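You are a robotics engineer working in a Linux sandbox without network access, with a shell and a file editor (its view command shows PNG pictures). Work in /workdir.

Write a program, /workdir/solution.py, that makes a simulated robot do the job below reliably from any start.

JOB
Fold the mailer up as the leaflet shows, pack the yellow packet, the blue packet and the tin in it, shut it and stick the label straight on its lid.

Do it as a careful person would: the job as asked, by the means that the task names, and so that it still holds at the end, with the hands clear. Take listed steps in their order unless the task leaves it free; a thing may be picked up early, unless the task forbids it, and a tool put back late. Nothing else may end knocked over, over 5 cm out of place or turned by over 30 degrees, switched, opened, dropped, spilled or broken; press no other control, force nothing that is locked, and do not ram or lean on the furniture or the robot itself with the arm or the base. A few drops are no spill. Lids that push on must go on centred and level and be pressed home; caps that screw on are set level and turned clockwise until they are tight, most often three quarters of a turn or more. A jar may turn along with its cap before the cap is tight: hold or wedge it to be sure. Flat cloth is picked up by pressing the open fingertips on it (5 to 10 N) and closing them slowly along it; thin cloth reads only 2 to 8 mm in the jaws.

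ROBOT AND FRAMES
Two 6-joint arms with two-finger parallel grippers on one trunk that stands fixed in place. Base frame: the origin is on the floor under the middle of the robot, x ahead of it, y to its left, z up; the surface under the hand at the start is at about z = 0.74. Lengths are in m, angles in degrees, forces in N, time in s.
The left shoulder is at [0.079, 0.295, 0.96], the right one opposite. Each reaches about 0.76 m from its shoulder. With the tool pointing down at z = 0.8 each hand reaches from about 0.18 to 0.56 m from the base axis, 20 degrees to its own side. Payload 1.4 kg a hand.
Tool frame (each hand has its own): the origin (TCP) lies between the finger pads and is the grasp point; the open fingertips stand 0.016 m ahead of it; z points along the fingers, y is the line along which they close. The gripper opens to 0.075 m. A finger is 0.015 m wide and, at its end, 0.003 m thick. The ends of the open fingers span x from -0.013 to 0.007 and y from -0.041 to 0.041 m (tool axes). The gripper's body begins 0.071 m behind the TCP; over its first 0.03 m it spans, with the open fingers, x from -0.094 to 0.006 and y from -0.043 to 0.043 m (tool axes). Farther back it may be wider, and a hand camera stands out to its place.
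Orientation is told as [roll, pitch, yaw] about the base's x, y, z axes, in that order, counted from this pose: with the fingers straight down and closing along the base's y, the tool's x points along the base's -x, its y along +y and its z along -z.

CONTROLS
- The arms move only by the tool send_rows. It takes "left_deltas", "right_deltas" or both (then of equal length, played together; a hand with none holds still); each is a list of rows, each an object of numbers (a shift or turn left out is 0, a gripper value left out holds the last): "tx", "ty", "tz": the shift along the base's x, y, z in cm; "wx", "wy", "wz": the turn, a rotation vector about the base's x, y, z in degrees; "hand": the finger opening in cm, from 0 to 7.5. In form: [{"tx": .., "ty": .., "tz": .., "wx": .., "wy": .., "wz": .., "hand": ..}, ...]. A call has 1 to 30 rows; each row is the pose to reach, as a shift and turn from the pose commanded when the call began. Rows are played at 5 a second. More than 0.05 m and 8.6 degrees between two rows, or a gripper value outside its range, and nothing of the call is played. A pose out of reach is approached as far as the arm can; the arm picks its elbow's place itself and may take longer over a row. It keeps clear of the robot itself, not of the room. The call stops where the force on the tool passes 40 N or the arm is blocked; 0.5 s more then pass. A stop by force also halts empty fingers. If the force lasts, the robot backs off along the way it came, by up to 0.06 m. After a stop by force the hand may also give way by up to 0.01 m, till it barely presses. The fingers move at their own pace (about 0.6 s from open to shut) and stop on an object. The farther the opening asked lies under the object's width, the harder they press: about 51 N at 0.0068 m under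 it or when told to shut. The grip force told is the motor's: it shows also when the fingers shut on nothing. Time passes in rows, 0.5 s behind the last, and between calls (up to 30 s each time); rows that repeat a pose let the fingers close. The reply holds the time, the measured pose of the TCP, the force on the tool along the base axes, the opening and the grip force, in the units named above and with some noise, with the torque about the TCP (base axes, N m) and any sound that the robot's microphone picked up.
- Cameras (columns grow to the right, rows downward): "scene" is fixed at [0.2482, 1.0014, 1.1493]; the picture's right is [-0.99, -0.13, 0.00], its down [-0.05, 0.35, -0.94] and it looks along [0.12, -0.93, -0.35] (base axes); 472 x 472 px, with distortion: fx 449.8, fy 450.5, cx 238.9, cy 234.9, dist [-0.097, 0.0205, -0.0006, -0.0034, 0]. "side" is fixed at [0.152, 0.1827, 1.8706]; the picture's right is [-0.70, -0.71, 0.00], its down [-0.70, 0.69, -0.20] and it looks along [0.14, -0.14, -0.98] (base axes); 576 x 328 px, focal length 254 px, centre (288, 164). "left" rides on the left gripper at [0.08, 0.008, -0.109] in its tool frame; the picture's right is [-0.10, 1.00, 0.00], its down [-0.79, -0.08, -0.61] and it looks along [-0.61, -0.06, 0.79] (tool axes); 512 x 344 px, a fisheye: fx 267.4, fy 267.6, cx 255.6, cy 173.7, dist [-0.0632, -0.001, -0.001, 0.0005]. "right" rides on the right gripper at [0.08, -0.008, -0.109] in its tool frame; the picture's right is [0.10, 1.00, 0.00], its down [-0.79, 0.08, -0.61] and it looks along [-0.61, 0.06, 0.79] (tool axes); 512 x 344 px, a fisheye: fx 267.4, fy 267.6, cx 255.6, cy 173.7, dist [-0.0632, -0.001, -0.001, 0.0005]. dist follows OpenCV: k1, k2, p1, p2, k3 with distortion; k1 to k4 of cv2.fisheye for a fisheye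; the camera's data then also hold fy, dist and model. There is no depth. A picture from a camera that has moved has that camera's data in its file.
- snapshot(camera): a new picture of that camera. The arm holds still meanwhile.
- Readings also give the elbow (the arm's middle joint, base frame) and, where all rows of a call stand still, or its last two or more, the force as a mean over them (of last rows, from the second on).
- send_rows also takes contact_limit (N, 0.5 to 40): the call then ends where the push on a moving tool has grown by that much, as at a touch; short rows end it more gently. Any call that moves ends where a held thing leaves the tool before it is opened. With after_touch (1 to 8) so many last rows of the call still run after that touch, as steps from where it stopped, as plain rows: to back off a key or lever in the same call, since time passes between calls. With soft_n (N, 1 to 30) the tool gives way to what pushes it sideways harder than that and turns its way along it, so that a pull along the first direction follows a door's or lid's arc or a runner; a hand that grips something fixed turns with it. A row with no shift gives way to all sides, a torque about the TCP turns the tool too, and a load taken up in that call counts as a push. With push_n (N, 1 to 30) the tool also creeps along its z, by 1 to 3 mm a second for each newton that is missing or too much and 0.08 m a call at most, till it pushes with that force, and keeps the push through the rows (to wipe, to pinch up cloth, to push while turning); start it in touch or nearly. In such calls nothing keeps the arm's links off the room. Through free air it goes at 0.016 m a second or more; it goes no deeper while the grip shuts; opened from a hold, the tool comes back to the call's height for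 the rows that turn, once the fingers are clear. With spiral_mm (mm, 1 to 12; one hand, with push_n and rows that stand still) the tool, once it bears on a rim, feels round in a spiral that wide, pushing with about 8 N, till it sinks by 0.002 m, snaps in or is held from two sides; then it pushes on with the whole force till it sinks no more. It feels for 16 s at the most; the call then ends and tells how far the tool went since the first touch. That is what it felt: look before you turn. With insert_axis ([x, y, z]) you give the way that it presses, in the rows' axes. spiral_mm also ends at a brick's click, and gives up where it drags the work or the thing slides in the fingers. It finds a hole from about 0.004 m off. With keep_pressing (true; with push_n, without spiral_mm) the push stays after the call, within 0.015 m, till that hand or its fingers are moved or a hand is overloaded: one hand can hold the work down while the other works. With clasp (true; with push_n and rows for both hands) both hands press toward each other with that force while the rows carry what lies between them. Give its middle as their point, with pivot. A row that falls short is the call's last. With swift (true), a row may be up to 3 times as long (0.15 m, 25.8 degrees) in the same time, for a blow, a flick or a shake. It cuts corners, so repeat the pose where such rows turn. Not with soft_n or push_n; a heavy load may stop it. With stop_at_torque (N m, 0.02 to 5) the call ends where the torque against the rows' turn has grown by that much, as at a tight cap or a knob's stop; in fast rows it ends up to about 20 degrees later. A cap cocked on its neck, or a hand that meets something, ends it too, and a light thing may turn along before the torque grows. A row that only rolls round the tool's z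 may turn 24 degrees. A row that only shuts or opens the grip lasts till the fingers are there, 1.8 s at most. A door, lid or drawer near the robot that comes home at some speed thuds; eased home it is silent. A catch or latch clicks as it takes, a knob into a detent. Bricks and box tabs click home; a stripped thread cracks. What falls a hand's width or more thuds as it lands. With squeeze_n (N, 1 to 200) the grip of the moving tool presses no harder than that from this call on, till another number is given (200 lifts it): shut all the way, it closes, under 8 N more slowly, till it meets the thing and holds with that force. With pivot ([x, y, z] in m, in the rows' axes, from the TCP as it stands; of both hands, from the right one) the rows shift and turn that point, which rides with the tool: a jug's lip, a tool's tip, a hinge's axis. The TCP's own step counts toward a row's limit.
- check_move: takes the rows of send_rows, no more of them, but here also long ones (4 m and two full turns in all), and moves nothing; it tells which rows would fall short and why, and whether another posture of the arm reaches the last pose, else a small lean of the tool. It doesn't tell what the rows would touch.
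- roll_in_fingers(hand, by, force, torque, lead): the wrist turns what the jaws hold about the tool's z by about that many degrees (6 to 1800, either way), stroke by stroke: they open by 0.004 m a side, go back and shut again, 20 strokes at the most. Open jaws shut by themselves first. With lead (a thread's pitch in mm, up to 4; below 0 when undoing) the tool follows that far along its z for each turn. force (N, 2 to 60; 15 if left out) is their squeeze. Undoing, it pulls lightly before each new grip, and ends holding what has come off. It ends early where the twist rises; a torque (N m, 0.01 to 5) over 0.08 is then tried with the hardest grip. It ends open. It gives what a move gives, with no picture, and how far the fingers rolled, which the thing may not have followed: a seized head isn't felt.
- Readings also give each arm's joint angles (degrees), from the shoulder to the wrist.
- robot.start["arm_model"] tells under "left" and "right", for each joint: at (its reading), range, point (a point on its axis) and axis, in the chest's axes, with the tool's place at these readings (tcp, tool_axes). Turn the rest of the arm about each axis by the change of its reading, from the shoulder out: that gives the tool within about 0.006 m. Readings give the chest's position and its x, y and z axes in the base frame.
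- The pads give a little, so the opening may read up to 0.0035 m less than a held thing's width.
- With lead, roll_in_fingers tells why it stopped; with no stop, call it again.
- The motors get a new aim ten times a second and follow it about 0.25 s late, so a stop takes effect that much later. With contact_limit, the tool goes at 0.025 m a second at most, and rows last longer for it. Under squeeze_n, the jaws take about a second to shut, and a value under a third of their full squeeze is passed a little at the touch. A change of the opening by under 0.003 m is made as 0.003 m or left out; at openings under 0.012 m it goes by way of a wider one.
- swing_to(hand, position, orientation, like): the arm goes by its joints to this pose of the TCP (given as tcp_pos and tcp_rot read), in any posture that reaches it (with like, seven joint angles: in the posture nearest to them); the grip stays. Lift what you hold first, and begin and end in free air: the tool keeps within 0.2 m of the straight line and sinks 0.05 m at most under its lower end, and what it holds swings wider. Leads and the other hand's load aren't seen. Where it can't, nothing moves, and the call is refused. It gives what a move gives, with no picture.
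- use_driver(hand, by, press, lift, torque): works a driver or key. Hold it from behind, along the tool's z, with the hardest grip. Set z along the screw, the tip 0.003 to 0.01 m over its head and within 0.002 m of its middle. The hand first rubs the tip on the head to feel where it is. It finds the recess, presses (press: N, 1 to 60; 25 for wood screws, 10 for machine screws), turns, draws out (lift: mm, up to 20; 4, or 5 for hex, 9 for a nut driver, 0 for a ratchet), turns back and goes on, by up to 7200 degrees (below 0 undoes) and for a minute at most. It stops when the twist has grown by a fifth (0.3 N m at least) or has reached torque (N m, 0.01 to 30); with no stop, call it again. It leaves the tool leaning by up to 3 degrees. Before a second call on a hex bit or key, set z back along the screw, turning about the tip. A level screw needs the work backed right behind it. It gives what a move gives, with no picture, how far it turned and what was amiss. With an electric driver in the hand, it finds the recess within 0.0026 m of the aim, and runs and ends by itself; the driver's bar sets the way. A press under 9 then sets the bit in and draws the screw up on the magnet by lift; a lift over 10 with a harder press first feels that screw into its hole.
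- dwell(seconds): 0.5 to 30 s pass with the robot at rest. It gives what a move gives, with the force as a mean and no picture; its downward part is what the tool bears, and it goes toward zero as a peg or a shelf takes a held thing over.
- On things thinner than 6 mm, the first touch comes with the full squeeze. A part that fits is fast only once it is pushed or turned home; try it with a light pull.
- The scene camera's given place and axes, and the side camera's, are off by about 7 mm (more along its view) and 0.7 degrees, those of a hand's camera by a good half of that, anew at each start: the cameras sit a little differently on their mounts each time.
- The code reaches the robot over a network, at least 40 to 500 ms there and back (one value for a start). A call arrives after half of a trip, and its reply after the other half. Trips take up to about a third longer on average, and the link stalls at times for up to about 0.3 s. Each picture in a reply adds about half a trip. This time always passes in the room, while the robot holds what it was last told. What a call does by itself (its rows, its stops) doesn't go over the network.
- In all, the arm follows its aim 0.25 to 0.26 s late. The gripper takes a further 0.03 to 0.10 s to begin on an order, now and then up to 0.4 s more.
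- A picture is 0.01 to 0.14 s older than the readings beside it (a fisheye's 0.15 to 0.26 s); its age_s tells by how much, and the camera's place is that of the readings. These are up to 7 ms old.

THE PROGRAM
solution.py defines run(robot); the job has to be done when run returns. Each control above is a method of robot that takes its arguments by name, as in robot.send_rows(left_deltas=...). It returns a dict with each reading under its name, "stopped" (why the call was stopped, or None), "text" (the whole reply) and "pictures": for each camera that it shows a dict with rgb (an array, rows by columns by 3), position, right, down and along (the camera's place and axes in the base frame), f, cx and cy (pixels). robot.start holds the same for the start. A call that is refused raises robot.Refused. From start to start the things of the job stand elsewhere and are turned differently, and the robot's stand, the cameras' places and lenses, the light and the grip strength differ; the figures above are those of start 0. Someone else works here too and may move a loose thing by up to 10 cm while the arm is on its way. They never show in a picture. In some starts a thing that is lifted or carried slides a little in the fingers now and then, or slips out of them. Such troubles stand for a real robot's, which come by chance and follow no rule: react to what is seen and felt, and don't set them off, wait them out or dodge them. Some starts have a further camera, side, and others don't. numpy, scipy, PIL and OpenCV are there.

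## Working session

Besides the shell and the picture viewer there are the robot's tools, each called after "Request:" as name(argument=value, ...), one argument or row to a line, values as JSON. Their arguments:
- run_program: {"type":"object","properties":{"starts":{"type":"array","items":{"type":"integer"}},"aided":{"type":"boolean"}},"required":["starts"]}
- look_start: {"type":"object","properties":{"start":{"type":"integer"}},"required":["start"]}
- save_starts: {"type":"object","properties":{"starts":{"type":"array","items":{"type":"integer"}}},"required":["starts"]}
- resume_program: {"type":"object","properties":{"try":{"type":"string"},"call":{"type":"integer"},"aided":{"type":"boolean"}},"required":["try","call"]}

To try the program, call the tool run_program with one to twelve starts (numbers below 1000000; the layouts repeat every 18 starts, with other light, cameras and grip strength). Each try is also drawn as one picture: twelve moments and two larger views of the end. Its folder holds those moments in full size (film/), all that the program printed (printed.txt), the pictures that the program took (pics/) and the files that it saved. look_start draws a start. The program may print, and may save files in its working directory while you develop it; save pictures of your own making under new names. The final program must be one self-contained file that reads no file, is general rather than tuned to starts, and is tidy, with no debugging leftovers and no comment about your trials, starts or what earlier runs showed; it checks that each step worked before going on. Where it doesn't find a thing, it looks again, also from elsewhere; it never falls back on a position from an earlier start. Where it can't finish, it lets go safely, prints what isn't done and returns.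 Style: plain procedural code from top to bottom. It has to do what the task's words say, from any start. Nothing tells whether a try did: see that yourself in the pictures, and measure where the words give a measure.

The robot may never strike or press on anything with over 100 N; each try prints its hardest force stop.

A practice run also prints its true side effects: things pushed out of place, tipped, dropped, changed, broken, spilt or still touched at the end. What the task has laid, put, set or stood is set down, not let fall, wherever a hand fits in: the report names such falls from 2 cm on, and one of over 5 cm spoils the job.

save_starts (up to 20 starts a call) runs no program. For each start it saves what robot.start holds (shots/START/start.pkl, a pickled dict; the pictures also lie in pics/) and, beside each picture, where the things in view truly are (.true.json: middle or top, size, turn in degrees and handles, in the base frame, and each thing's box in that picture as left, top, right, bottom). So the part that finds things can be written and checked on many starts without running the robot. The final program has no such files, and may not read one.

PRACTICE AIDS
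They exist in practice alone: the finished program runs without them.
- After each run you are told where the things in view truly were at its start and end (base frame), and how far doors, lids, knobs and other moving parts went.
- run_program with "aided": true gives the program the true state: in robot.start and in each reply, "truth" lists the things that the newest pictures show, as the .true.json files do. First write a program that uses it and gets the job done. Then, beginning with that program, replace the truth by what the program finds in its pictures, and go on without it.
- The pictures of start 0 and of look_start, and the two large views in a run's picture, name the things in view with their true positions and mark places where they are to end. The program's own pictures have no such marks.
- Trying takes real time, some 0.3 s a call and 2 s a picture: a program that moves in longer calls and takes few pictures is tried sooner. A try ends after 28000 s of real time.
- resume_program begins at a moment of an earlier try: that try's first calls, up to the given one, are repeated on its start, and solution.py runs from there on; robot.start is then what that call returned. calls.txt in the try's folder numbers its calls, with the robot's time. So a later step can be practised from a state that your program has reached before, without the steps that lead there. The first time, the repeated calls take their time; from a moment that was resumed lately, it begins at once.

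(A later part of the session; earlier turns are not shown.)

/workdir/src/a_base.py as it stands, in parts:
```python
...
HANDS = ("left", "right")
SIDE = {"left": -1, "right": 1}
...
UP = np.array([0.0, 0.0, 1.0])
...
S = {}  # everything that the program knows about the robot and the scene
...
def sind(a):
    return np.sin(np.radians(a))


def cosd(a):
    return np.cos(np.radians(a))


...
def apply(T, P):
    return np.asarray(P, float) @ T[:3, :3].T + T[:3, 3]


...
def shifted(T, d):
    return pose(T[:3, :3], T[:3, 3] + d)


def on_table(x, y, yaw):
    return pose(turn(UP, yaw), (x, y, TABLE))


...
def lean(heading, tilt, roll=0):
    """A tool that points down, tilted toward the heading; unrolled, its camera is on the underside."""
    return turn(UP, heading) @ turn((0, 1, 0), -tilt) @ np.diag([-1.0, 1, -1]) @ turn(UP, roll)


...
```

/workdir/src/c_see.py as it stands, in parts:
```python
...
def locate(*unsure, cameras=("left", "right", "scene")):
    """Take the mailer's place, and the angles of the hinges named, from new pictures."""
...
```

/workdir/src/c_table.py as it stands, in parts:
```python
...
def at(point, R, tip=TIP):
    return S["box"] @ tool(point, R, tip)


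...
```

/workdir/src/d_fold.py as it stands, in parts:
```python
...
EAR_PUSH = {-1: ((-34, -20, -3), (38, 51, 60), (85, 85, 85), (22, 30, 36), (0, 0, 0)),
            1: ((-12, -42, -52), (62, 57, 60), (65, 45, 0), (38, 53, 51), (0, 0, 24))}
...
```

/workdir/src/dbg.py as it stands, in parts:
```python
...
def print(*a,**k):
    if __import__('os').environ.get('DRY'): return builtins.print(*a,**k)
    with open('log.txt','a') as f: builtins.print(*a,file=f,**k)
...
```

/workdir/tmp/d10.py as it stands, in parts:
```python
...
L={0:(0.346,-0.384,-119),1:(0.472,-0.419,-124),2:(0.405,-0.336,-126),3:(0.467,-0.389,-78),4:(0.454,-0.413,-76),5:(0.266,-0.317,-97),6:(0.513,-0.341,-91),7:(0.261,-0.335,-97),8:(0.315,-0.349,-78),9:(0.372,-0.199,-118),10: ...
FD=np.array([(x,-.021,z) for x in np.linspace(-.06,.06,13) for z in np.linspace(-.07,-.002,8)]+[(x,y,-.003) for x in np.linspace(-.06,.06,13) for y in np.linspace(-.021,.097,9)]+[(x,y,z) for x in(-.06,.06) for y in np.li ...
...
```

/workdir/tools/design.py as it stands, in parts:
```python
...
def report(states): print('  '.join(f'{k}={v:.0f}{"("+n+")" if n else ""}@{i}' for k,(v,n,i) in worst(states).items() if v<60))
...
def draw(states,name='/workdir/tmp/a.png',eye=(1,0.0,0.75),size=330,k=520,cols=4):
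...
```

```bash
cd /workdir; for s in 101; do echo == $s; grep -v '^!!' runs/062_start$s/log.txt | sed -n '/CK turned/,$p' | cut -c1-200; done
```

```text
== 101
CK turned 130
swung r t356 -28,-123,11 e 0,0,-1 F 2,-3,-1 w40.3  |439 53 746 5 t3
held r t368 -27,-105,12 e 1,0,2 F -0,-0,-3 w40.1 fw=16 |441 54 743 6 t2
up r t372 -28,-57,49 e -0,-3,-5 F 0,-4,-1 w40.1 fw=83 |441 55 741 6 t0
LOC 3 t381 share 0.85 doubt 1.3 moved 3,6,0 err 1.0,4.5,-0.7 t0 front 37(0)/40
over r t390 -9,-17,32 e 1,-8,5 F -1,-5,8 w0.0 fw=141 lfe=-12 rfe=-12 |442 56 741 6 t0
done r t393 -8,-11,32 e 2,-2,4 F 0,-3,7 w0.0 fw=141 lfe=-11 rfe=-11 |441 62 741 8 t0
LOC 4 t393 share 0.93 doubt 1.1 moved -0,3,2 err -0.1,1.1,-0.9 t0 front 143(1)/141
CK front 161
swung l t409 3,296,12 e 3,-0,1 F 2,3,-1 w40.3 fw=142 lfe=-12 rfe=-12 |441 62 741 8 t0
up l t417 -0,-28,205 e -0,0,-1 F -1,1,0 w39.9 fw=142 tf=4 bw=105 lid=9 lfe=-12 rfe=-12 |442 63 741 7 t0
off l t420 1,191,240 e 1,-0,1 F -1,-1,-0 w39.9 fw=142 lfe=-12 bw=45 rfe=-12 |442 63 741 7 t0
LOC 5 t420 share 0.90 doubt 1.3 moved 1,2,-0 err -0.2,2.4,-0.1 t0 back 45(1)/45
behind l t427 0,106,25 e 0,1,-1 F 1,0,-1 w0.0 fw=142 bw=45 lfe=-12 rfe=-12 |442 63 741 7 t0
over l t440 -1,14,31 e -1,5,-1 F -2,4,10 w0.0 bw=139 fw=86 lbe=-5 rbe=-5 |443 60 741 7 t0
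over l t451 -1,13,30 e -1,5,-2 F -1,2,8 w0.0 bw=140 fw=86 lbe=-7 rbe=-7 |443 60 741 7 t0
done l t457 -7,126,94 e 0,1,0 F 1,-1,-0 w0.0 fw=85 bw=80 |443 59 742 7 t0
LOC 6 t457 share 0.94 doubt 1.2 moved 1,-4,-1 err 0.3,2.7,-0.7 t0 front 84(3)/85 back 81(1)/80
CK back 191
LOC 7 t471 share 0.92 doubt 1.4 moved -1,-3,0 err -0.8,0.1,-0.6 t0 front 84(1)/85 back 81(1)/80
grasp l t480 -35,-58,35 e 0,0,0 F -0,0,0 w2.3 fw=90 bw=79 |444 55 742 6 t0
carried l t485 -34,-58,34 e 1,1,-1 F -0,-1,-0 w2.3 fw=89 bw=77 |403 157 742 -83 t0
CK held 201
LOC 8 t485 share 0.90 doubt 1.7 moved 3,-4,-0 err 1.4,-1.2,-0.1 t0 front 90(1)/89 back 77(1)/77
ear r t498 54,-38,36 e -0,-1,0 F 1,1,0 w0.0 rfe=166 fw=90 bw=76 |403 160 742 -82 t0
ears r t502 169,-20,44 e 1,-2,-1 F -1,2,-2 w0.0 fw=90 rfe=91 bw=76 |403 160 742 -82 t0
LOC 9 t507 share 0.78 doubt 0.9 moved -5,4,0 err -0.9,2.5,-0.9 t0 front 85(0)/85 back 77(1)/76 right front ear 95(7)/91
lid l t524 -59,87,156 e 3,-3,-2 F -0,-0,0 w2.5 lid=9 rfe=91 bw=77 |416 161 742 -82 t0
upright l t526 -61,58,157 e 1,4,-1 F -0,2,3 w2.3 rfe=91 |416 161 741 -82 t0
LOC 10 t526 share 0.92 doubt 1.0 moved 1,11,0 err -0.6,0.5,-0.6 t0 back 91(1)/nan lid 3(1)/0
ear r t538 104,54,35 e 59,24,-17 F 11,-0,-0 w21.4 rbe=54 rfe=91 bw=90 |416 177 742 -81 t0
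#DBG stop left stopped in row 2 (right hand): the held thing left the tool; the commanded pose is now the measured one []
#DBG stop right stopped in row 2 (right hand): the held thing left the tool; the commanded pose is now the measured one []
ears r t544 162,17,72 e -7,-2,4 F -1,-0,-1 w0.0 rbe=62 rfe=91 |413 170 741 -81 t0
LOC 11 t544 share 0.89 doubt 1.0 moved -9,-2,1 err -0.0,0.5,-1.1 t0 right back ear 90(11)/62
   SUBST ['right back ear'] OFF []
CK rears 231
tilted l t552 -44,47,170 e 10,2,12 F 5,-3,5 w2.5 bw=91 |410 175 780 -83 t15
under r t556 199,-26,71 e -6,-2,5 F 1,-0,-0 w0.0 riw=13 rwt=18 lid=8 row=21 rbe=64 rfe=91 |398 166 741 -82 t0
raised r t559 70,-26,135 e -12,-2,8 F 1,-2,1 w0.0 riw=7 rwt=20 lid=10 row=87 rfe=91 rbe=89 |396 166 741 -82 t0
roll 12 r t560 88,-23,115 e -14,-4,6 F -1,1,-0 w74.5 rwt=13 lid=10 row=74 rfe=91 rbe=86 fw=78 |396 166 742 -82 t0
roll 35 r t562 86,-18,109 e 1,1,4 F 3,3,2 w74.3 rwt=12 lid=9 row=71 rfe=91 rbe=85 fw=78 |398 165 742 -81 t0
roll 60 r t564 64,-24,96 e -8,-4,4 F 4,-3,1 w74.5 rwt=12 rfe=91 row=86 lid=9 rbe=88 fw=78 |398 165 741 -81 t0
roll 90 r t565 63,-22,81 e -4,0,9 F 2,-1,3 w74.5 riw=3 rwt=14 rfe=91 row=85 rbe=88 lid=9 fw=78 |398 165 741 -81 t0
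roll 115 r t566 59,-21,78 e -9,3,25 F 2,-2,7 w67.6 riw=3 rwt=14 rfe=91 row=90 rbe=90 lid=9 fw=78 |398 165 741 -81 t0
roll 140 r t568 67,-21,76 e -8,3,37 F 1,-1,12 w47.9 riw=4 rwt=15 row=91 rfe=94 rbe=96 lid=9 fw=78 |398 165 741 -81 t0
roll 160 r t569 77,-19,75 e -5,5,41 F 0,-1,12 w30.0 rwt=15 riw=4 row=92 rfe=97 rbe=99 lid=9 fw=78 |398 165 741 -81 t0
roll 176 r t570 80,-15,81 e -8,9,44 F -1,3,12 w18.5 rwt=12 row=92 rfe=99 rbe=103 lid=9 fw=78 |399 165 741 -81 t0
levered r t574 76,7,89 e -17,-10,65 F 3,-9,21 w17.6 rwt=26 row=92 rbe=106 rfe=100 lid=8 bw=82 |402 166 741 -81 t0
#DBG stop left stopped in row 8 (right hand): the arm was blocked; the commanded pose is now the measured one []
#DBG stop right stopped in row 8 (right hand): the arm was blocked; the commanded pose is now the measured one []
hooked r t577 70,-54,150 e 0,0,0 F 1,0,1 w13.4 riw=4 rwt=19 row=90 rbe=89 rfe=92 lid=8 bw=83 |403 166 742 -81 t0
#DBG stop left stopped in row 7 (right hand): the force on the tool passed its limit at 48 N (the readings are from after the stop); the commanded pose is now the measured one []
#DBG stop right stopped in row 7 (right hand): the force on the tool passed its limit at 48 N (the readings are from after the stop); the commanded pose is now the measured one []
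home r t579 80,-53,150 e 0,0,0 F 3,-2,1 w24.6 riw=5 rwt=18 row=81 rbe=88 rfe=91 lid=5 bw=85 |404 167 742 -80 t0
#DBG clicks 0
Traceback (most recent call last):
  File "solution.py", line 1814, in guarded
    try: f()
         ~^^
  File "solution.py", line 1833, in job
    stages()
    ~~~~~~^^
  File "solution.py", line 1821, in stages
    fold_sides(); checkpoint('sides')
    ~~~~~~~~~~^^
  File "solution.py", line 1418, in fold_sides
    finish_side("right")
    ~~~~~~~~~~~^^^^^^^^^
  File "solution.py", line 1399, in finish_side
    raise Failed(f"the {hand} wall's tabs did not go home")
<run_path>.Failed: the right wall's tabs did not go home
```

```bash
cd /workdir; for s in 104 107; do echo == $s; grep -v '^!!' runs/062_start$s/log.txt | sed -n '/CK turned/,$p' | grep -E 'LOC|SUBST|CK|done|carried|ear|tilted|under|raised|lid|upright|stop' | cut -c1-190; done
```

```text
== 104
CK turned 145
LOC 9 t362 share 0.85 doubt 1.1 moved 1,4,1 err -1.0,2.1,-0.1 t0 front 37(0)/39
done r t374 -10,-10,29 e 0,-1,2 F -0,-2,7 w0.0 fw=139 lfe=-7 rfe=-7 |454 78 741 2 t0
LOC 10 t374 share 0.93 doubt 1.2 moved -1,11,0 err -1.4,0.9,-0.8 t0 front 143(5)/140
CK front 176
up l t398 -0,-29,205 e -0,-0,-0 F -1,1,1 w39.9 fw=140 tf=4 bw=106 lid=10 lfe=-7 rfe=-7 |455 79 741 2 t0
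LOC 11 t401 share 0.92 doubt 1.4 moved 1,2,0 err -1.8,2.0,-0.6 t0 back 45(1)/46
done l t437 -7,126,94 e 1,1,-0 F 1,-0,-1 w0.3 fw=83 bw=81 |455 75 742 1 t0
LOC 12 t437 share 0.89 doubt 1.3 moved 2,-5,-0 err -0.2,0.5,-0.1 t0 front 84(3)/83 back 81(1)/81
CK back 206
LOC 13 t451 share 0.94 doubt 1.5 moved -0,-3,-0 err -0.6,-2.7,-0.2 t0 front 84(1)/83 back 79(1)/81
carried l t465 -36,-59,36 e -0,-1,-0 F 0,1,0 w2.4 fw=89 bw=75 |418 164 742 -82 t0
CK held 216
LOC 14 t465 share 0.91 doubt 1.7 moved 5,-6,0 err 5.1,-4.2,-0.1 t0 front 91(1)/89 back 75(1)/75
   SUBST ['pose'] OFF []
ear r t478 54,-40,35 e -0,-3,-1 F 1,0,1 w0.0 rfe=164 fw=89 bw=75 |418 165 742 -82 t0
ears r t482 170,-20,43 e 2,-1,-2 F -0,-0,-1 w0.0 fw=89 rfe=90 bw=75 |418 165 742 -82 t0
LOC 15 t487 share 0.85 doubt 1.0 moved -1,3,-1 err 0.1,3.0,-0.5 t0 front 84(0)/83 back 76(1)/75 right front ear 93(15)/90
lid l t502 -59,88,158 e 3,-4,0 F -0,-1,1 w2.4 lid=10 rfe=90 bw=76 |433 165 742 -82 t0
upright l t504 -61,58,159 e 1,4,1 F 0,2,4 w2.4 rfe=90 |433 165 742 -82 t0
LOC 16 t504 share 0.90 doubt 1.0 moved 1,13,0 err -0.6,1.0,-0.5 t0 back 92(1)/nan lid 2(2)/0
ear r t516 58,32,47 e 13,2,-5 F 5,-4,1 w23.0 rfe=121 rbe=28 rlw=69 lid=7 bw=87 fw=81 |444 185 741 -78 t0
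ears r t521 130,-4,70 e -39,-22,2 F -11,-1,-4 w7.1 rbe=19 llw=-3 rlw=21 tf=9 rfe=90 bw=70 |370 127 757 -79 t5
LOC 17 t521 share 0.39 doubt 1.9 moved 24,-67,5 err -6.3,1.7,1.7 t5 right back ear 92(15)/19
   SUBST ['pose', 'right back ear'] OFF ['back 92/70', 'tuck 0/9', 'right wing 0/21']
CK rears 245
#DBG stop left stopped in row 11 (right hand): the held thing left the tool; the commanded pose is now the measured one []
#DBG stop right stopped in row 11 (right hand): the held thing left the tool; the commanded pose is now the measured one []
tilted l t530 -73,118,178 e 13,3,20 F 5,-1,7 w2.7 lid=16 bw=79 rlw=20 low=3 |408 163 789 -80 t17
under r t534 203,-25,63 e -2,-1,-3 F 0,1,-1 w0.9 lid=11 bw=79 rfe=90 rbe=17 |406 163 742 -82 t0
raised r t538 77,-25,130 e -5,-1,3 F 1,-1,0 w0.9 lid=11 rfe=90 rlw=20 bw=79 rbe=17 |406 163 742 -82 t0
roll 12 r t539 96,-19,111 e -6,-0,2 F -1,2,-0 w74.6 lid=11 rfe=90 rlw=20 rbe=17 |406 163 742 -82 t0
roll 35 r t540 80,-22,105 e -5,-3,-1 F -1,2,-1 w74.6 rfe=90 lid=11 rlw=20 rbe=17 fw=74 |406 163 742 -82 t0
roll 60 r t542 71,-26,87 e -1,-6,-5 F 1,-2,0 w74.6 rfe=90 lid=11 rlw=20 fw=74 rbe=17 |406 163 742 -82 t0
roll 90 r t543 72,-29,71 e 4,-6,-1 F 2,-1,2 w74.6 rfe=90 lid=11 fw=74 rbe=17 rlw=20 |406 163 741 -82 t0
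roll 115 r t545 68,-27,73 e 0,-4,20 F 6,-6,11 w67.3 rfe=90 lid=11 fw=76 rlw=20 rbe=17 |406 163 741 -82 t0
roll 140 r t546 62,-7,75 e -13,17,36 F 1,-2,11 w47.8 rfe=90 lid=11 fw=93 rlw=20 rbe=17 |407 162 741 -82 t0
roll 160 r t547 56,-5,75 e -27,19,40 F -0,-1,10 w29.8 rfe=90 lid=11 fw=93 rlw=20 rbe=17 |407 162 741 -82 t0
roll 176 r t548 51,-4,76 e -37,20,39 F -2,-2,11 w16.2 rfe=90 lid=11 fw=92 rlw=20 rbe=17 |407 162 741 -81 t0
levered r t552 77,24,34 e -16,7,10 F 0,-1,2 w13.1 rfe=68 rbe=17 lid=10 fw=80 rlw=20 |411 161 741 -81 t0
hooked r t554 64,-40,73 e -13,-1,-9 F 1,-1,15 w13.6 rfe=66 lid=10 rbe=17 fw=70 rlw=20 |411 161 741 -81 t0
home r t557 76,-52,65 e -11,-12,-19 F -5,-1,14 w22.8 rfe=61 llw=-3 lid=11 rbe=17 fw=57 |410 160 742 -80 t0
== 107
CK turned 86
LOC 3 t260 share 0.83 doubt 1.4 moved 2,5,0 err -0.5,2.4,-1.0 t0 front 35(1)/38
done r t271 -10,-15,30 e 0,-6,3 F 0,-4,7 w0.0 fw=142 lfe=-11 rfe=-11 |437 56 741 6 t0
LOC 4 t271 share 0.86 doubt 1.1 moved -1,2,1 err -0.5,1.8,-0.4 t0 front 140(1)/142
CK front 124
up l t295 -1,-27,203 e -1,1,-2 F -1,1,0 w39.9 fw=142 tf=4 bw=106 lid=9 lfe=-12 rfe=-12 |438 57 741 5 t0
LOC 5 t298 share 0.83 doubt 1.2 moved 1,3,-0 err -0.3,2.5,0.5 t0 back 45(1)/45
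done l t334 -8,125,93 e -1,1,-1 F -0,-1,0 w0.0 fw=85 bw=80 |439 53 741 5 t0
LOC 6 t334 share 0.90 doubt 1.3 moved 1,-5,-0 err 0.0,2.4,0.2 t0 front 83(3)/85 back 81(1)/80
CK back 154
LOC 7 t347 share 0.93 doubt 1.4 moved -1,-3,-0 err -1.4,-0.6,-0.1 t0 front 85(1)/85 back 80(1)/80
carried l t361 -34,-59,34 e 0,-2,-2 F 0,-1,0 w2.4 fw=89 bw=76 |406 153 742 -83 t0
CK held 164
LOC 8 t361 share 0.94 doubt 1.8 moved 6,-6,-0 err 2.9,-3.4,-0.2 t0 front 90(1)/89 back 74(1)/76
ear r t373 55,-38,35 e 1,-1,-1 F 1,0,1 w0.0 rfe=165 fw=90 bw=75 |405 155 741 -83 t0
ears r t376 168,-19,44 e -1,-1,-1 F 0,2,-2 w0.0 fw=90 rfe=90 bw=75 |404 155 742 -83 t0
LOC 9 t382 share 0.82 doubt 0.9 moved -7,4,-0 err -1.6,1.8,-0.3 t0 front 85(0)/85 back 76(1)/75 right front ear 89(8)/90
lid l t397 -61,89,157 e 1,-5,-1 F -0,-0,0 w2.4 lid=7 rfe=90 bw=79 |424 157 741 -83 t0
upright l t399 -63,60,157 e -1,6,-1 F -0,3,3 w2.4 rfe=90 |424 157 741 -83 t0
LOC 10 t399 share 0.90 doubt 1.0 moved 0,17,0 err -1.3,-0.7,0.0 t0 back 93(1)/nan lid 0(2)/-1
ear r t410 55,35,49 e 10,5,-3 F 3,-2,1 w22.8 rbe=128 rfe=104 rlw=114 lid=6 bw=87 fw=84 |424 175 741 -80 t0
ears r t414 170,18,67 e 1,-0,-1 F -1,2,-2 w0.0 lid=3 rbe=70 rlw=61 rfe=90 |425 171 742 -81 t0
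LOC 11 t414 share 0.81 doubt 1.1 moved -10,3,2 err 1.9,-0.6,-0.2 t0 right back ear 47(1)/70
   SUBST ['right back ear'] OFF ['right wing 0/61']
CK rears 193
tilted l t422 -43,41,168 e 7,4,10 F 4,-3,4 w2.4 bw=93 rlw=61 |419 174 778 -83 t14
under r t426 206,-25,67 e 1,-1,1 F 0,1,-0 w0.0 lid=3 rbe=70 rlw=61 rfe=90 |407 158 741 -82 t0
raised r t429 80,-26,129 e -2,-2,2 F 1,-1,0 w0.0 rlw=99 lid=3 rfe=90 rbe=70 fw=80 bw=88 |407 158 741 -82 t0
roll 12 r t430 94,-24,114 e -8,-5,5 F -0,-1,1 w75.0 rlw=111 lid=3 rfe=90 rbe=70 fw=80 |407 158 741 -82 t0
roll 35 r t432 95,-14,108 e 10,5,3 F 9,-6,3 w74.6 rlw=115 lid=6 rfe=90 rbe=70 bw=85 fw=80 |410 158 742 -80 t0
roll 60 r t433 101,-1,104 e 29,19,12 F 13,-6,6 w74.1 rlw=109 lid=9 rbe=70 rfe=90 bw=82 |413 163 742 -78 t0
roll 90 r t434 109,11,95 e 42,33,23 F 10,2,5 w74.0 rlw=101 rbe=70 tf=-3 lid=20 rfe=90 |412 171 742 -77 t1
roll 115 r t436 107,8,78 e 39,32,24 F 11,-1,6 w67.0 rbe=69 rlw=105 rfe=90 lid=30 |406 176 745 -77 t4
roll 140 r t437 97,8,71 e 22,32,32 F 6,1,9 w47.3 rbe=69 rlw=107 rfe=90 lid=34 bw=66 |401 178 748 -77 t7
roll 160 r t438 90,7,68 e 8,31,33 F 4,1,8 w29.9 rbe=69 rlw=108 rfe=90 lid=34 bw=66 |398 176 747 -78 t6
roll 176 r t440 95,-12,49 e 7,12,11 F 2,-0,1 w15.6 rbe=69 rfe=90 rlw=100 lid=33 bw=65 |394 174 746 -80 t4
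levered r t444 93,13,31 e 0,-4,7 F 4,-5,3 w14.5 rbe=72 rfe=90 lid=30 rlw=148 bw=65 |399 170 742 -79 t1
hooked r t447 74,-47,67 e -4,-8,-15 F 0,1,15 w14.6 rbe=81 rfe=90 lid=29 bw=64 rlw=149 |399 170 741 -79 t0
home r t450 89,-48,62 e 2,-8,-22 F -1,1,17 w23.8 rbe=69 rfe=67 lid=28 bw=64 rlw=144 |395 168 741 -80 t0
```

```bash
cd /workdir; cat tools/design.py tools/scan.py tools/tracer.py; ls runs/062_start101 runs/062_start101/film; ls runs/062_start101/pics | tail -20
```

```text
"""offline clearance model. from design import *"""
import glob,sys,numpy as np
exec(''.join(open(f).read() for f in sorted(glob.glob('/workdir/src/?_*.py'))))
from scipy.spatial import ConvexHull
np.set_printoptions(precision=1,suppress=True,linewidth=200)
S.update(offset={h:np.zeros(6) for h in HANDS})
LEV=[(16,-7,2),(0,-20,5),(-15,-33,9),(-35,-50,17),(-55,-90,22),(-62,-90,22)]  # z, xmin, thickness
def _hull(V):
    V=np.array(V,float); H=ConvexHull(V); E=np.unique(np.round(H.equations,6),axis=0)
    pts=[]
    for tri in H.simplices:
        a,b,c=V[tri]; n=int(max(np.linalg.norm(b-a),np.linalg.norm(c-a),np.linalg.norm(c-b))/14)+1
        pts+=[a+(b-a)*i/n+(c-a)*j/n for i in range(n+1) for j in range(n+1-i)]
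    pts=np.array(pts); _,i=np.unique(np.round(pts/9),axis=0,return_index=True)
    return V,E,np.r_[V,pts[i]]
def _box(x,y,z): return [(a,b,c) for a in x for b in y for c in z]
FING={s:[_hull([(x,s*y,z) for z,x0,t in pr for x in (x0,6) for y in (0,t)]) for pr in (LEV[0:3],LEV[2:4],LEV[3:6])] for s in (1,-1)}
BODY=[_hull(_box((-94,6),(-43,43),(-62,-90))),_hull([(-44+30*np.cos(a),30*np.sin(a),z) for a in np.arange(8)*np.pi/4 for z in (-88,-190)]),
      _hull(_box((-20,70),(-14,14),(-110,-126))),_hull(_box((66,100),(-24,24),(-100,-132)))]
def parts(w): return [(V,E,P,np.array([0,s*w/2,0])) for s in (1,-1) for V,E,P in FING[s]]+[(V,E,P,np.zeros(3)) for V,E,P in BODY]
def sdf(T,w,P,skip=0):
    """mm distance of base points P (m) from gripper at T, opening w mm; skip=1 leaves out the last 31 mm of the fingers, 2 the last 51"""
    Q=(P-T[:3,3])@T[:3,:3]*1000; d=np.full(len(Q),999.)
    for i,(V,E,_,o) in enumerate(parts(w)):
        if i<6 and i%3<skip: continue
        d=np.minimum(d,((Q-o)@E[:,:3].T+E[:,3]).max(1))
    return d
_pc={}
def gpoints(T,w,verts=False):
    k=(round(w),verts)
    if k not in _pc: _pc[k]=np.vstack([(V if verts else P)+o for V,E,P,o in parts(w)])/1000
    return apply(T,_pc[k])
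def links(h,T):
    p,w,_=chain(h,ik(h,T)[0]); return [(p[0],p[1],.042),(p[1],p[2],.038),(p[2],p[3],.038),(p[3]+.05*w,p[3]+.066*w,.038)]
def capd(L,P):
    d=np.full(len(P),999.)
    for a,b,r in L:
        t=np.clip((P-a)@(b-a)/((b-a)@(b-a)),0,1); d=np.minimum(d,(np.linalg.norm(P-a-t[:,None]*(b-a),axis=1)-r)*1000)
    return d
def _samples(poly):
    poly=np.array(poly,np.float32); P=[*poly]+[a+(b-a)*s for a,b in zip(poly,np.roll(poly,-1,0)) for s in np.arange(0,1,5/np.linalg.norm(b-a))]
    lo,hi=poly.min(0),poly.max(0)
    P+=[(x,y) for x in np.arange(lo[0]+6,hi[0],12) for y in np.arange(lo[1]+6,hi[1],12) if cv2.pointPolygonTest(poly,(float(x),float(y)),False)>0]
    return np.c_[np.array(P)/1000,np.full(len(P),CARD/2)]
SAMP={n:_samples(p[3]) for n,p in PANELS.items()}
def check(box,angles,hands,touch={},extra=None):
    """hands: {h:(T,w mm)}; touch: {h:{panel: skip level}} -> dict of clearances (mm) and joint margins (deg)"""
    F=folded(angles); out={}
    PP={n:apply(box@F[n],SAMP[n]) for n in PANELS}; allp=np.vstack(list(PP.values())); idx=np.cumsum([0]+[len(v) for v in PP.values()])
    L={h:links(h,T) for h,(T,w) in hands.items()}
    for h,(T,w) in hands.items():
        d=np.minimum(sdf(T,w,allp),capd(L[h][1:],allp))-1.35; best=(999,'')
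        for i,n in enumerate(PP):
            m=d[idx[i]:idx[i+1]].min(); k=touch.get(h,{}).get(n,0)
            if k==.5:
                sel=((PP[n]-T[:3,3])@T[:3,2])<0.003; m=sdf(T,w,PP[n][sel]).min()-1.35+7 if sel.any() else 99
            elif k: m=99 if k>2 else sdf(T,w,PP[n],k).min()-1.35+(4 if k==1 else 0)
            if m<best[0]: best=(m,n)
        out[h[0]+' card']=best
        V=gpoints(T,w,True); far=((V-T[:3,3])@T[:3,2])<-0.03
        out[h[0]+' table']=(min((V[far,2].min()-TABLE)*1000,min((min(a[2],b[2])-r-TABLE)*1000 for a,b,r in L[h][1:])),'')
        P=np.vstack([V]+[[b] for a,b,r in L[h][1:]]); r=np.r_[np.zeros(len(V)),.04,.04,.04]
        e=np.c_[P[:,0]-.145,abs(P[:,1])-.45,abs(P[:,2]-.865)-.03]; out[h[0]+' plate']=((np.linalg.norm(np.maximum(e,0),axis=1)+np.minimum(e.max(1),0)-r).min()*1000,'')
        q,m=ik(h,T); out[h[0]+' joint']=(m,'q%d'%(np.minimum(q-LIMITS[:,0],LIMITS[:,1]-q).argmin()+1) if q[2]+BEND-.3>np.radians(m)+1e-6 else 'far')
        if extra is not None: out[h[0]+' extra']=(min(sdf(T,w,extra).min(),capd(L[h][1:],extra).min()),'')
    if len(hands)==2:
        (a,(Ta,wa)),(b,(Tb,wb))=hands.items(); Pa,Pb=gpoints(Ta,wa),gpoints(Tb,wb)
        C=np.vstack([np.linspace(p,q,8) for p,q,r in L[b]])
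        out['hands']=(min(sdf(Ta,wa,Pb).min(),capd(L[a],Pb).min(),capd(L[b],Pa).min(),capd(L[a],C).min()-40),'')
    return out
WANT={'card':10,'table':12,'plate':42,'joint':14,'hands':55,'extra':20}
def worst(states):
    W={}
    for i,s in enumerate(states):
        for k,(v,n) in check(*s).items():
            if k not in W or v<W[k][0]: W[k]=(v,n,i)
    return W
def cost(states,want=WANT):
    c=0
    for s in states:
        for k,(v,n) in check(*s).items():
            w=want[k.split()[-1]]; c+=max(0,1-v/w)**2+0.01*np.exp(-np.clip(v/w,0,9))
    return c
def report(states): print('  '.join(f'{k}={v:.0f}{"("+n+")" if n else ""}@{i}' for k,(v,n,i) in worst(states).items() if v<60))
def optimise(f,x0,sig,iters=30,pop=24,seed=0,extra=lambda x:0,want=WANT):
    rng=np.random.default_rng(seed); m=np.array(x0,float); C=np.diag(np.array(sig,float)**2); best=(cost(f(m),want)+extra(m),m)
    for _ in range(iters):
        X=rng.multivariate_normal(m,C,pop); c=np.array([cost(f(x),want)+extra(x) for x in X]); o=c.argsort()[:pop//4]
        if c[o[0]]<best[0]: best=(c[o[0]],X[o[0]])
        D=X[o]-m; C=.75*C+.25*D.T@D/len(D); m=X[o].mean(0)
    print('cost %.2f'%best[0],np.round(best[1]).astype(int).tolist()); report(f(best[1])); return best[1]
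def draw(states,name='/workdir/tmp/a.png',eye=(1,0.0,0.75),size=330,k=520,cols=4):
    ims=[]; R=axes(-np.array(eye,float),cross(-np.array(eye,float),UP)*1.0)
    for box,angles,hands,*_ in states:
        F=folded(angles); c=box[:3,3]+[0,0,.08]; polys=[]
        for n,p in PANELS.items(): polys.append((apply(box@F[n],np.c_[np.array(p[3])/1000,np.zeros(len(p[3]))]),(190,160,250),0))
        for h,(T,w) in hands.items():
            for V,E,P,o in parts(w): polys.append((apply(T,(V+o)/1000),(200,120,60) if h=='left' else (60,170,60),1))
            for a,b,r in links(h,T)[1:]: polys.append((np.vstack([p+r*np.array([np.cos(t)*R[:,0]+np.sin(t)*R[:,1] for t in np.arange(8)*np.pi/4]) for p in (a,b)]),(210,210,210),1))
        im=np.full((size,size,3),255,np.uint8)
        for P,col,hull in sorted(polys,key=lambda p:-(p[0].mean(0)@R[:,2])+(0 if p[0][:,2].max()>TABLE+.005 else -9)):
            px=(((P-c)@R)[:,:2]*k+size/2).astype(np.int32); px=cv2.convexHull(px) if hull else px
            cv2.fillPoly(im,[px],col); cv2.polylines(im,[px],True,(0,0,0))
        ims.append(im)
    ims+=[ims[0]*0]*(-len(ims)%cols); cv2.imwrite(name,np.vstack([np.hstack(ims[i:i+cols]) for i in range(0,len(ims),cols)]))
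LAB={0:(0.346,-0.384,-119),2:(0.405,-0.336,-126),5:(0.266,-0.317,-97),9:(0.372,-0.199,-118),10:(0.268,-0.288,-102),11:(.467,-.322,-115),13:(0.399,-0.279,-112),15:(.566,-.298,-123),16:(0.425,-0.234,-127),17:(.532,-.321,-107)}
def feeder(s):
    T=on_table(*LAB[s]); return apply(T,np.array([(x,y,.077) for x in np.linspace(-.06,.06,7) for y in np.linspace(-.021,.097,7)]+[(x,-.045,.077) for x in (-.03,0,.03)]+[(-.06,y,z) for y in np.linspace(-.021,.097,7) for z in (.01,.04)]))
FEED=np.vstack([feeder(s) for s in (9,10,13,15,16)])
def spatula(heading,psi,phi,sigma,sgn):
    fwd=np.array([cosd(heading),sind(heading),0]); R=axes(-UP,sgn*cross(fwd,-UP))
    return turn(UP,sgn*psi)@R@turn((1,0,0),-sgn*phi)@turn((0,1,0),-sigma)
def grasp(angles,panel,x,y,heading,roll): return folded(angles)[panel]@tool((x,y,1.35),lean(heading,90,roll),(0,0,0))

def astride(hand,tilt,back=0): return turn((1,0,0),back)@lean(90+90*SIDE[hand],tilt,90*SIDE[hand])
SHELL={'front':89,'back':89.5}|{h+' '+k:90 for h in HANDS for k in('front ear','back ear','outer','top','inner')}
"""scan.py [layouts]: ideal-robot trace of stages() ; prints tight clearances per segment"""
import sys,io,contextlib,os
sys.path.insert(0,'/workdir/tools'); sys.path.insert(0,'/workdir/tmp')
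import design as D, numpy as np
from layouts import things,EDGE
from d10 import L,FD
def trace(s,patch=None):
    os.chdir('/workdir/tmp'); os.environ['DRY']='1'; g={}; exec(open('/workdir/solution.py').read(),g); S=g['S']; log=[]; H=g['HANDS']
    on_table=g['on_table']; T=things(s); m=[t for t in T if t['name']=='mailer'][0]
    class Fake:
        start={'pictures':{}}; Refused=Exception
        def reply(s):
            r=dict(stopped=None,text='heard: click',clock=0)
            for h in H:
                P=S['aim'][h] if 'aim' in S else g['parked'](h)
                r[h+'_tcp_pos']=P[:3,3]; r[h+'_tcp_rot']=g['Rotation'].from_matrix(P[:3,:3]@np.diag([-1.,1,-1])).as_euler('xyz',degrees=True)
                r[h+'_grip_width']=.045 if S.get('good') else .0025; r[h+'_ft_force']=[0,0,0]
            return r
        def send_rows(s,**k): return s.reply()
        def dwell(s,**k): return s.reply()
    f=Fake(); f.start|=f.reply(); g['start_up'](f)
    S['box']=on_table(*m['centre'][:2],m['yaw']); S['feeder']=g['shifted'](on_table(*L[s]),g['UP']*.075)
    S['goods']={n:on_table(*t['centre'][:2],t['yaw']) for n,t in zip(g['HUES'],(t for t in T if t['name'] in('packet','tin')))}
    g['choose_work_area'](); S['box']=on_table(*S['work'],5)@g['inv'](g['MIDDLE'])
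    S['goods']=dict(zip(g['HUES'],(on_table(.33,.54,75),on_table(.42,.54,75),on_table(.5,.5,45))))
    for h in H: S['aim'][h]=S['sent'][h]=g['shifted'](g['peg'](h,S['box'],g['NOOKS'][1 if h=='right' else 6]),g['UP']*.1)
    for k in 'look sync guard checkpoint dbg_place search_goods search_label'.split(): g[k]=lambda *a,**k:None
    g['locate']=lambda *a,**k:True; g['holds_good']=lambda:True
    g['find_good']=lambda v,n:S['goods'][n]
    g['sh']=lambda h,t='':log.append(sys._getframe(1).f_code.co_name+':'+t); g['lab']=lambda t:log.append('label:'+t)
    move=g['move']
    def move2(paths,grips=None,**o):
        S['grip'].update(grips or {}); cur={h:(S['aim'][h],S['grip'][h]) for h in H}
        for i in range(max(map(len,paths.values()))):
            nxt=dict(cur)
            for h,p in paths.items():
                e=p[min(i,len(p)-1)]; e=e if isinstance(e,tuple) else (e,0); nxt[h]=(e[0],e[2] if len(e)>2 else cur[h][1])
            n=int(max(max(g['gap'](cur[h][0],nxt[h][0])[0]/.03,g['gap'](cur[h][0],nxt[h][0])[1]/12) for h in cur))+1
            for u in np.arange(1,n+1)/n: log.append((S['box'].copy(),dict(S['angles']),{h:(g['between'](cur[h][0],nxt[h][0],u),cur[h][1]+(nxt[h][1]-cur[h][1])*u) for h in cur}))
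            cur=nxt
        return move(paths,None,**o)
    g['move']=move2
    if patch: patch(g)
    with contextlib.redirect_stdout(io.StringIO()): g['stages']()
    seg=[];cur=[]
    for e in log:
        if isinstance(e,str): seg.append((e,cur)); cur=[]
        else: cur.append(e)
    return [x for x in seg+[('end',cur)] if x[1]],S
LIM={'joint':7,'plate':28,'hands':45,'extra':8,'table':5}
def scan(s,patch=None):
    seg,S=trace(s,patch); P=D.apply(S['feeder'],FD); out=[]
    for tag,st in seg:
        W=D.worst([(b,a,h,{},P) for b,a,h in st])
        bad=[f'{k}={v:.0f}{n}@{i}/{len(st)}' for k,(v,n,i) in W.items() if v<LIM.get(k.split()[-1],-999) and not (k=='r extra' and tag.startswith('label'))]
        if bad: out.append(tag+' '+','.join(bad))
    print(s,np.round(S['work'],3).tolist(),' | '.join(out),flush=True)
if __name__=='__main__':
    for s in map(int,sys.argv[1:]): scan(s)
"""trace.py: run solution.py on the ideal robot, recording all true waypoints; check(angles_fn) gives clearances"""
import sys,io,contextlib,os
sys.path.insert(0,'/workdir/tools')
import design as D
import numpy as np
def record(patch=None):
    os.chdir('/workdir/tmp'); os.environ['DRY']='1'; g={}; exec(open('/workdir/solution.py').read(),g); S=g['S']; log=[]; tag=['start']
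    class Fake:
        start={}; Refused=Exception
        def reply(s):
            r=dict(S['reply']); r['stopped']=None; r['text']=''; r={k:v for k,v in r.items() if 'out of reach' not in k}
            for h in g['HANDS']:
                T=g['fk'](h,g['ik'](h,S['aim'][h])[0]-S['offset'][h])
                r[h+'_tcp_pos']=T[:3,3]; r[h+'_tcp_rot']=g['Rotation'].from_matrix(T[:3,:3]@np.diag([-1.,1,-1])).as_euler('xyz',degrees=True)
                r[h+'_grip_width']=.045
            return r
        def send_rows(s,**k): return s.reply()
        def dwell(s,**k): return s.reply()
        def snapshot(s,**k): return {}
    g['look']=lambda n:None; g['sync']=lambda:None; g['guard']=lambda *a:None; g['checkpoint']=lambda n:None
    g['sh']=lambda h,t='':log.append(t)
    move=g['move']
    def move2(paths,grips=None,**o):
        S['grip'].update(grips or {}); cur={h:(S['aim'][h],S['grip'][h]) for h in g['HANDS']}
        for i in range(max(map(len,paths.values()))):
            nxt=dict(cur)
            for h,p in paths.items():
                e=p[min(i,len(p)-1)]; e=e if isinstance(e,tuple) else (e,0); nxt[h]=(e[0],e[2] if len(e)>2 else cur[h][1])
            n=int(max(max(g['gap'](cur[h][0],nxt[h][0])[0]/.02,g['gap'](cur[h][0],nxt[h][0])[1]/8) for h in cur))+1
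            for s in np.arange(1,n+1)/n: log.append((S['box'].copy(),{h:(g['between'](cur[h][0],nxt[h][0],s),cur[h][1]+(nxt[h][1]-cur[h][1])*s) for h in cur}))
            cur=nxt
        return move(paths,None,**o)
    g['move']=move2
    if patch: patch(g)
    with contextlib.redirect_stdout(io.StringIO()): g['run'](Fake())
    seg=[];cur=[]
    for e in log:
        if isinstance(e,str): seg.append((e,cur)); cur=[]
        else: cur.append(e)
    return [s for s in seg+[('end',cur)] if s[1]]
def show(fn,patch=None):
    """fn(tag)->(angles,touch)"""
    for tag,st in record(patch):
        a,t=fn(tag); print('%-10s'%tag,end=' '); D.report([(b,a,h,t) for b,h in st])
runs/062_start101:
calls.txt
ck_back.pkl
ck_cal.pkl
ck_clear.pkl
ck_front.pkl
ck_held.pkl
ck_rears.pkl
ck_turned.pkl
film
film.png
loc01.pkl
loc02.pkl
loc03.pkl
loc04.pkl
loc05.pkl
loc06.pkl
loc07.pkl
loc08.pkl
loc09.pkl
loc10.pkl
loc11.pkl
log.txt
pics
printed.txt
solution.py

runs/062_start101/film:
00_0s.png
01_22s.png
02_71s.png
03_101s.png
04_134s.png
05_186s.png
06_238s.png
07_329s.png
08_382s.png
09_451s.png
10_545s.png
11_581s.png
240_scene.json
240_scene.png
249_left.json
249_left.png
250_right.json
250_right.png
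251_scene.json
251_scene.png
256_left.json
256_left.png
257_right.json
257_right.png
258_scene.json
258_scene.png
265_left.json
265_left.png
266_right.json
266_right.png
267_scene.json
267_scene.png
```

```bash
cd /workdir; grep -hE 'ear' runs/052_start5/printed.txt runs/053_start5/printed.txt | cut -c1-170 | head -30; cat > tmp/d14.py <<'E'
import sys; sys.path.insert(0,'/workdir/tools')
from design import *
def ear_states(hand,end,box,ang,tab=EAR_PUSH):
    sg=SIDE[hand]; S['box']=box; out=[]
    for angle in (-28,-10,0,15,30,45,60,80,110,140,160):
        heading, tilt, roll, z, opening = (np.interp(angle, (-20, 80, 165), row) for row in tab[end])
        along, across = np.array([sg * cosd(angle), -end * sind(angle), 0]), np.array([sg * sind(angle), end * cosd(angle), 0])
        point = np.array([87.3 * sg, 54 * end, z]) + 37 * along + 5 * across
        T=at(point, lean(90 + sg * (90 + heading), tilt, roll * sg), (0, -sg * opening / 2, 16))
        n=f"{hand} {'back' if end>0 else 'front'} ear"
        out.append((box,ang|{n:max(angle,0)},{hand:(T,opening)},{hand:{n:1}}))
    return out
if __name__=='__main__':
  for hand,box in (('right',on_table(.424,.157,-83)),('left',on_table(.42,.116,-88))):
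    for st in ear_states(hand,1,box,{'front':85,'back':92,f'{hand} front ear':90}): report([st])
    print()
E
python3 tmp/d14.py
```

```text
ear l t470 -51,-39,37 e 2,1,1 F -1,1,0 w0.0 lfe=172 fw=88 |406 121 741 -82 t0
ears l t473 -168,-19,44 e 1,-0,-1 F -1,-0,-1 w0.0 lfe=96 fw=88 |406 121 741 -82 t0
ear l t484 -39,35,54 e 5,3,3 F -1,-1,1 w23.8 lbe=172 bw=89 lfe=96 |404 121 741 -82 t0
ears l t488 -167,19,71 e 1,1,3 F 1,-1,-2 w0.0 fw=88 |405 121 742 -82 t0
CK ears 194
    if min(ang('left front ear')+ang('left back ear'))<80: return
!! heard: click, click
r card=11(right back ear)@0  r table=36@0  r joint=36(q5)@0
r card=11(right back ear)@0  r table=36@0  r joint=39(q5)@0
r card=14(right back ear)@0  r table=36@0  r joint=41(q5)@0
r card=15(right wing)@0  r table=37@0  r joint=46(q5)@0
r card=12(right wing)@0  r table=38@0  r joint=51(q5)@0
r card=8(right wing)@0  r table=39@0  r joint=56(q5)@0
r card=5(right wing)@0  r table=40@0  r joint=59(q4)@0
r card=5(right wing)@0  r table=43@0  r joint=58(q4)@0
r card=3(right wing)@0  r table=31@0  r joint=56(q4)@0
r card=4(right wing)@0  r table=25@0  r joint=56(q4)@0
r card=4(right wing)@0  r table=23@0  r joint=57(q4)@0

l card=12(left back ear)@0  l table=36@0  l joint=26(q5)@0
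l card=11(left back ear)@0  l table=36@0  l joint=27(q5)@0
l card=14(left back ear)@0  l table=36@0  l joint=28(q5)@0
l card=15(left wing)@0  l table=37@0  l joint=30(q5)@0
l card=12(left wing)@0  l table=38@0  l joint=32(q5)@0
l card=8(left wing)@0  l table=39@0  l joint=35(q5)@0
l card=5(left wing)@0  l table=40@0  l joint=39(q5)@0
l card=5(left wing)@0  l table=43@0  l joint=35(q3)@0
l card=3(left wing)@0  l table=31@0  l joint=30(q3)@0
l card=4(left wing)@0  l table=25@0  l joint=28(q3)@0
l card=4(left wing)@0  l table=23@0  l joint=28(q3)@0
```

```bash
cd /workdir; cat tools/sheet.py; python3 tools/sheet.py tmp/a.png 3 0.9 runs/062_start107/pics/$(ls runs/062_start107/pics | grep png | tail -6 | tr '\n' ' ' | sed 's# \([0-9]\)# runs/062_start107/pics/\1#g')
```

```text
#!/usr/bin/env python3
"""sheet.py out cols scale [rot180] files..."""
import sys,cv2,numpy as np,os
out,cols,scale=sys.argv[1],int(sys.argv[2]),float(sys.argv[3]); fs=sys.argv[4:]
rot=False
if fs[0]=='rot': rot=True; fs=fs[1:]
ims=[]
for f in fs:
    im=cv2.imread(f)
    if rot: im=im[::-1,::-1]
    im=cv2.resize(im,None,fx=scale,fy=scale,interpolation=cv2.INTER_CUBIC if scale>1 else cv2.INTER_AREA)
    cv2.putText(im,os.path.basename(f)[:-4],(4,14),0,0.45,(0,255,255),1); ims.append(im)
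H=max(i.shape[0] for i in ims); W=max(i.shape[1] for i in ims)
ims=[cv2.copyMakeBorder(i,0,H-i.shape[0],0,W-i.shape[1],cv2.BORDER_CONSTANT) for i in ims]
while len(ims)%cols: ims.append(np.zeros_like(ims[0]))
cv2.imwrite(out,np.vstack([np.hstack(ims[i:i+cols]) for i in range(0,len(ims),cols)]))
```

View /workdir/tmp/a.png

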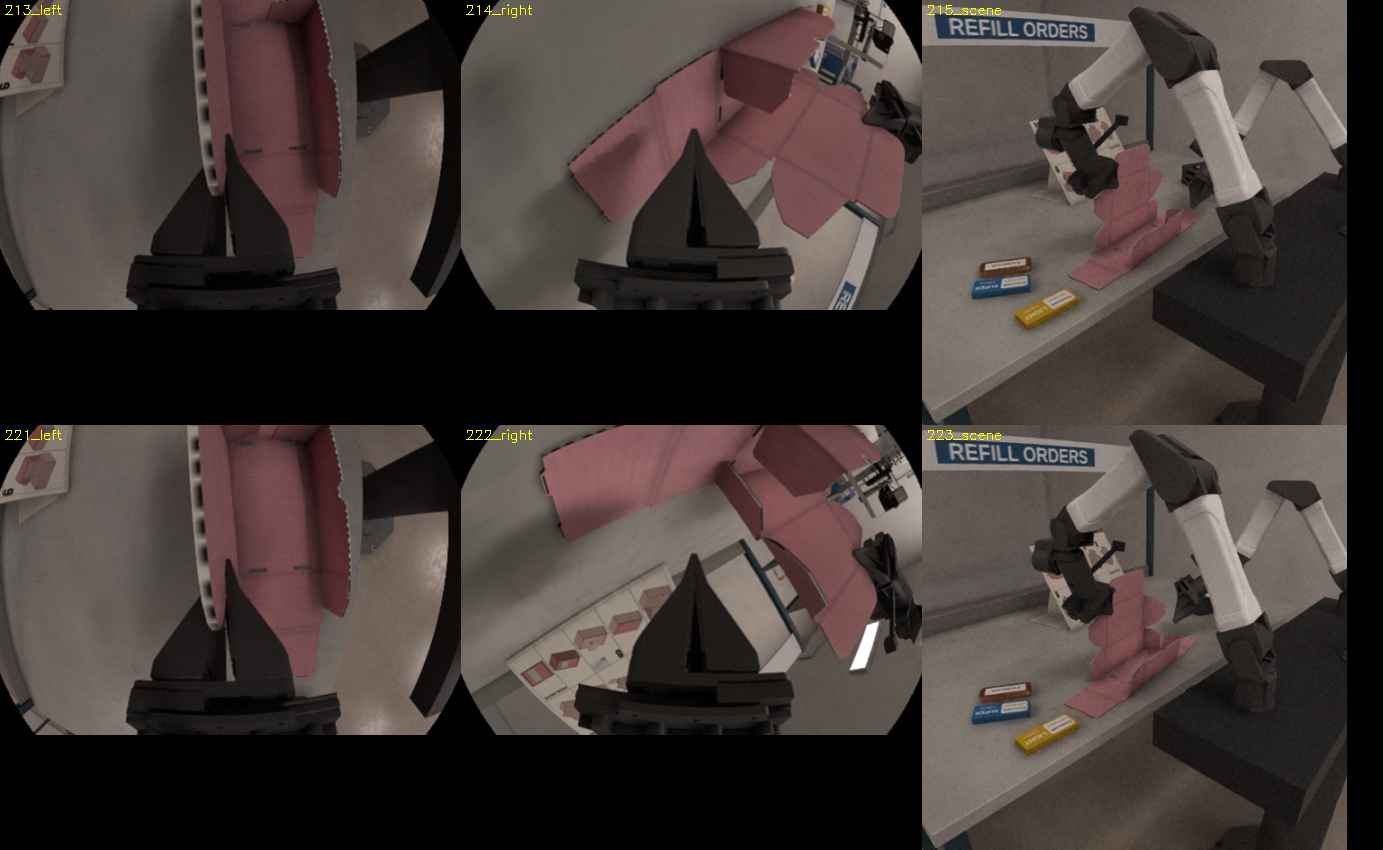

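```bash
cd /workdir
sed -i 's/^LEV=.*/LEV=[(16,-7,2),(0,-26,5),(-15,-44,9),(-35,-68,17),(-55,-92,22),(-62,-92,22)]  # z, xmin, thickness (convex hull)/' tools/design.py
cat > tmp/d14.py <<'E'
import sys; sys.path.insert(0,'/workdir/tools'); sys.path.insert(0,'/workdir/tmp')
from design import *
from d10 import L,FD
FEED=np.vstack([apply(shifted(on_table(*L[s]),UP*.075),FD) for s in (9,16)])
KN=(-20,45,100,165)
def ear_states(hand,end,box,ang,tab,angles=(-28,0,25,50,75,100,130,160)):
    sg=SIDE[hand]; S['box']=box; out=[]
    for angle in angles:
        heading, tilt, roll, z, opening = (np.interp(angle, KN, row) for row in tab)
        opening=np.clip(opening,0,75)
        along, across = np.array([sg * cosd(angle), -end * sind(angle), 0]), np.array([sg * sind(angle), end * cosd(angle), 0])
        point = np.array([87.3 * sg, 54 * end, z]) + 37 * along + 5 * across
        T=at(point, lean(90 + sg * (90 + heading), tilt, roll * sg), (0, -sg * opening / 2, 16))
        n=f"{hand} {'back' if end>0 else 'front'} ear"
        out.append((box,ang|{n:max(angle,0)},{hand:(T,opening)},{hand:{n:1}},FEED if hand=='right' else None))
    return out
BOX={'right':on_table(.42,.16,-82),'left':on_table(.42,.116,-88)}
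if __name__=='__main__':
  for hand in HANDS:
    for roll in (-110,-90,-60,-30,0,30,60,90,120):
      print(hand,roll,end=' '); report(ear_states(hand,1,BOX[hand],{'front':85,'back':92,f'{hand} front ear':90},[(-12,-30,-42,-50),(65,62,60,60),(roll,)*4,(32,38,45,48),(0,)*4]))
E
python3 tmp/d14.py
```

```text
left -110 l card=-15(front)@7  l table=-1@0  l plate=46@6  l joint=-57(q6)@2
left -90 l card=-15(front)@7  l table=26@0  l plate=52@6  l joint=-62(q6)@0
left -60 l card=-9(left front ear)@7  l table=17@0  l joint=-28(q6)@0
left -30 l card=-6(left wing)@0  l table=-8@0  l joint=4(q6)@0
left 0 l card=-4(left wing)@1  l table=-10@0  l joint=23(q5)@0
left 30 l card=-9(left wing)@7  l table=-8@0  l joint=23(q5)@0
left 60 l card=-8(left wing)@7  l table=17@0  l joint=23(q5)@0
left 90 l card=-2(left wing)@7  l table=26@0  l joint=23(q5)@0
left 120 l card=-3(left front ear)@6  l table=-11@0  l joint=21(q6)@7
right -110 r card=-15(right front ear)@7  r table=-1@0  r joint=-29(q6)@0  r extra=8@2
right -90 r card=-15(right front ear)@7  r table=26@0  r joint=-8(q6)@0  r extra=22@2
right -60 r card=-9(right front ear)@7  r table=17@0  r joint=22(q6)@0  r extra=35@4
right -30 r card=-6(right wing)@0  r table=-8@0  r joint=36(q5)@0  r extra=22@3
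right 0 r card=-4(right wing)@1  r table=-10@0  r joint=36(q5)@0  r extra=19@2
right 30 r card=-7(right wing)@7  r table=-8@0  r joint=35(q5)@0  r extra=21@2
right 60 r card=-8(right wing)@7  r table=17@0  r joint=34(q5)@0  r extra=24@1
right 90 r card=-2(right wing)@7  r table=26@0  r joint=33(q5)@0  r extra=33@3
right 120 r card=-3(right front ear)@6  r table=-11@0  r joint=3(q6)@7  r extra=11@3
```

```bash
cd /workdir; cat > tmp/t.py <<'E'
import sys; sys.path.insert(0,'/workdir/tmp')
from d14 import *
hand='right'; A={'front':85,'back':92,f'{hand} front ear':90}
st=ear_states(hand,1,BOX[hand],A,[(-12,-30,-42,-50),(65,62,60,60),(90,)*4,(32,38,45,48),(0,)*4],(-28,45,100,160))
st+=ear_states(hand,1,BOX[hand],A,[(-12,-30,-42,-50),(65,62,60,60),(-70,)*4,(32,38,45,48),(0,)*4],(-28,45,100,160))
draw(st,eye=(-0.01,-0.001,1),k=700,size=330)
E
python3 tmp/t.py
```

```text
(no output)
```

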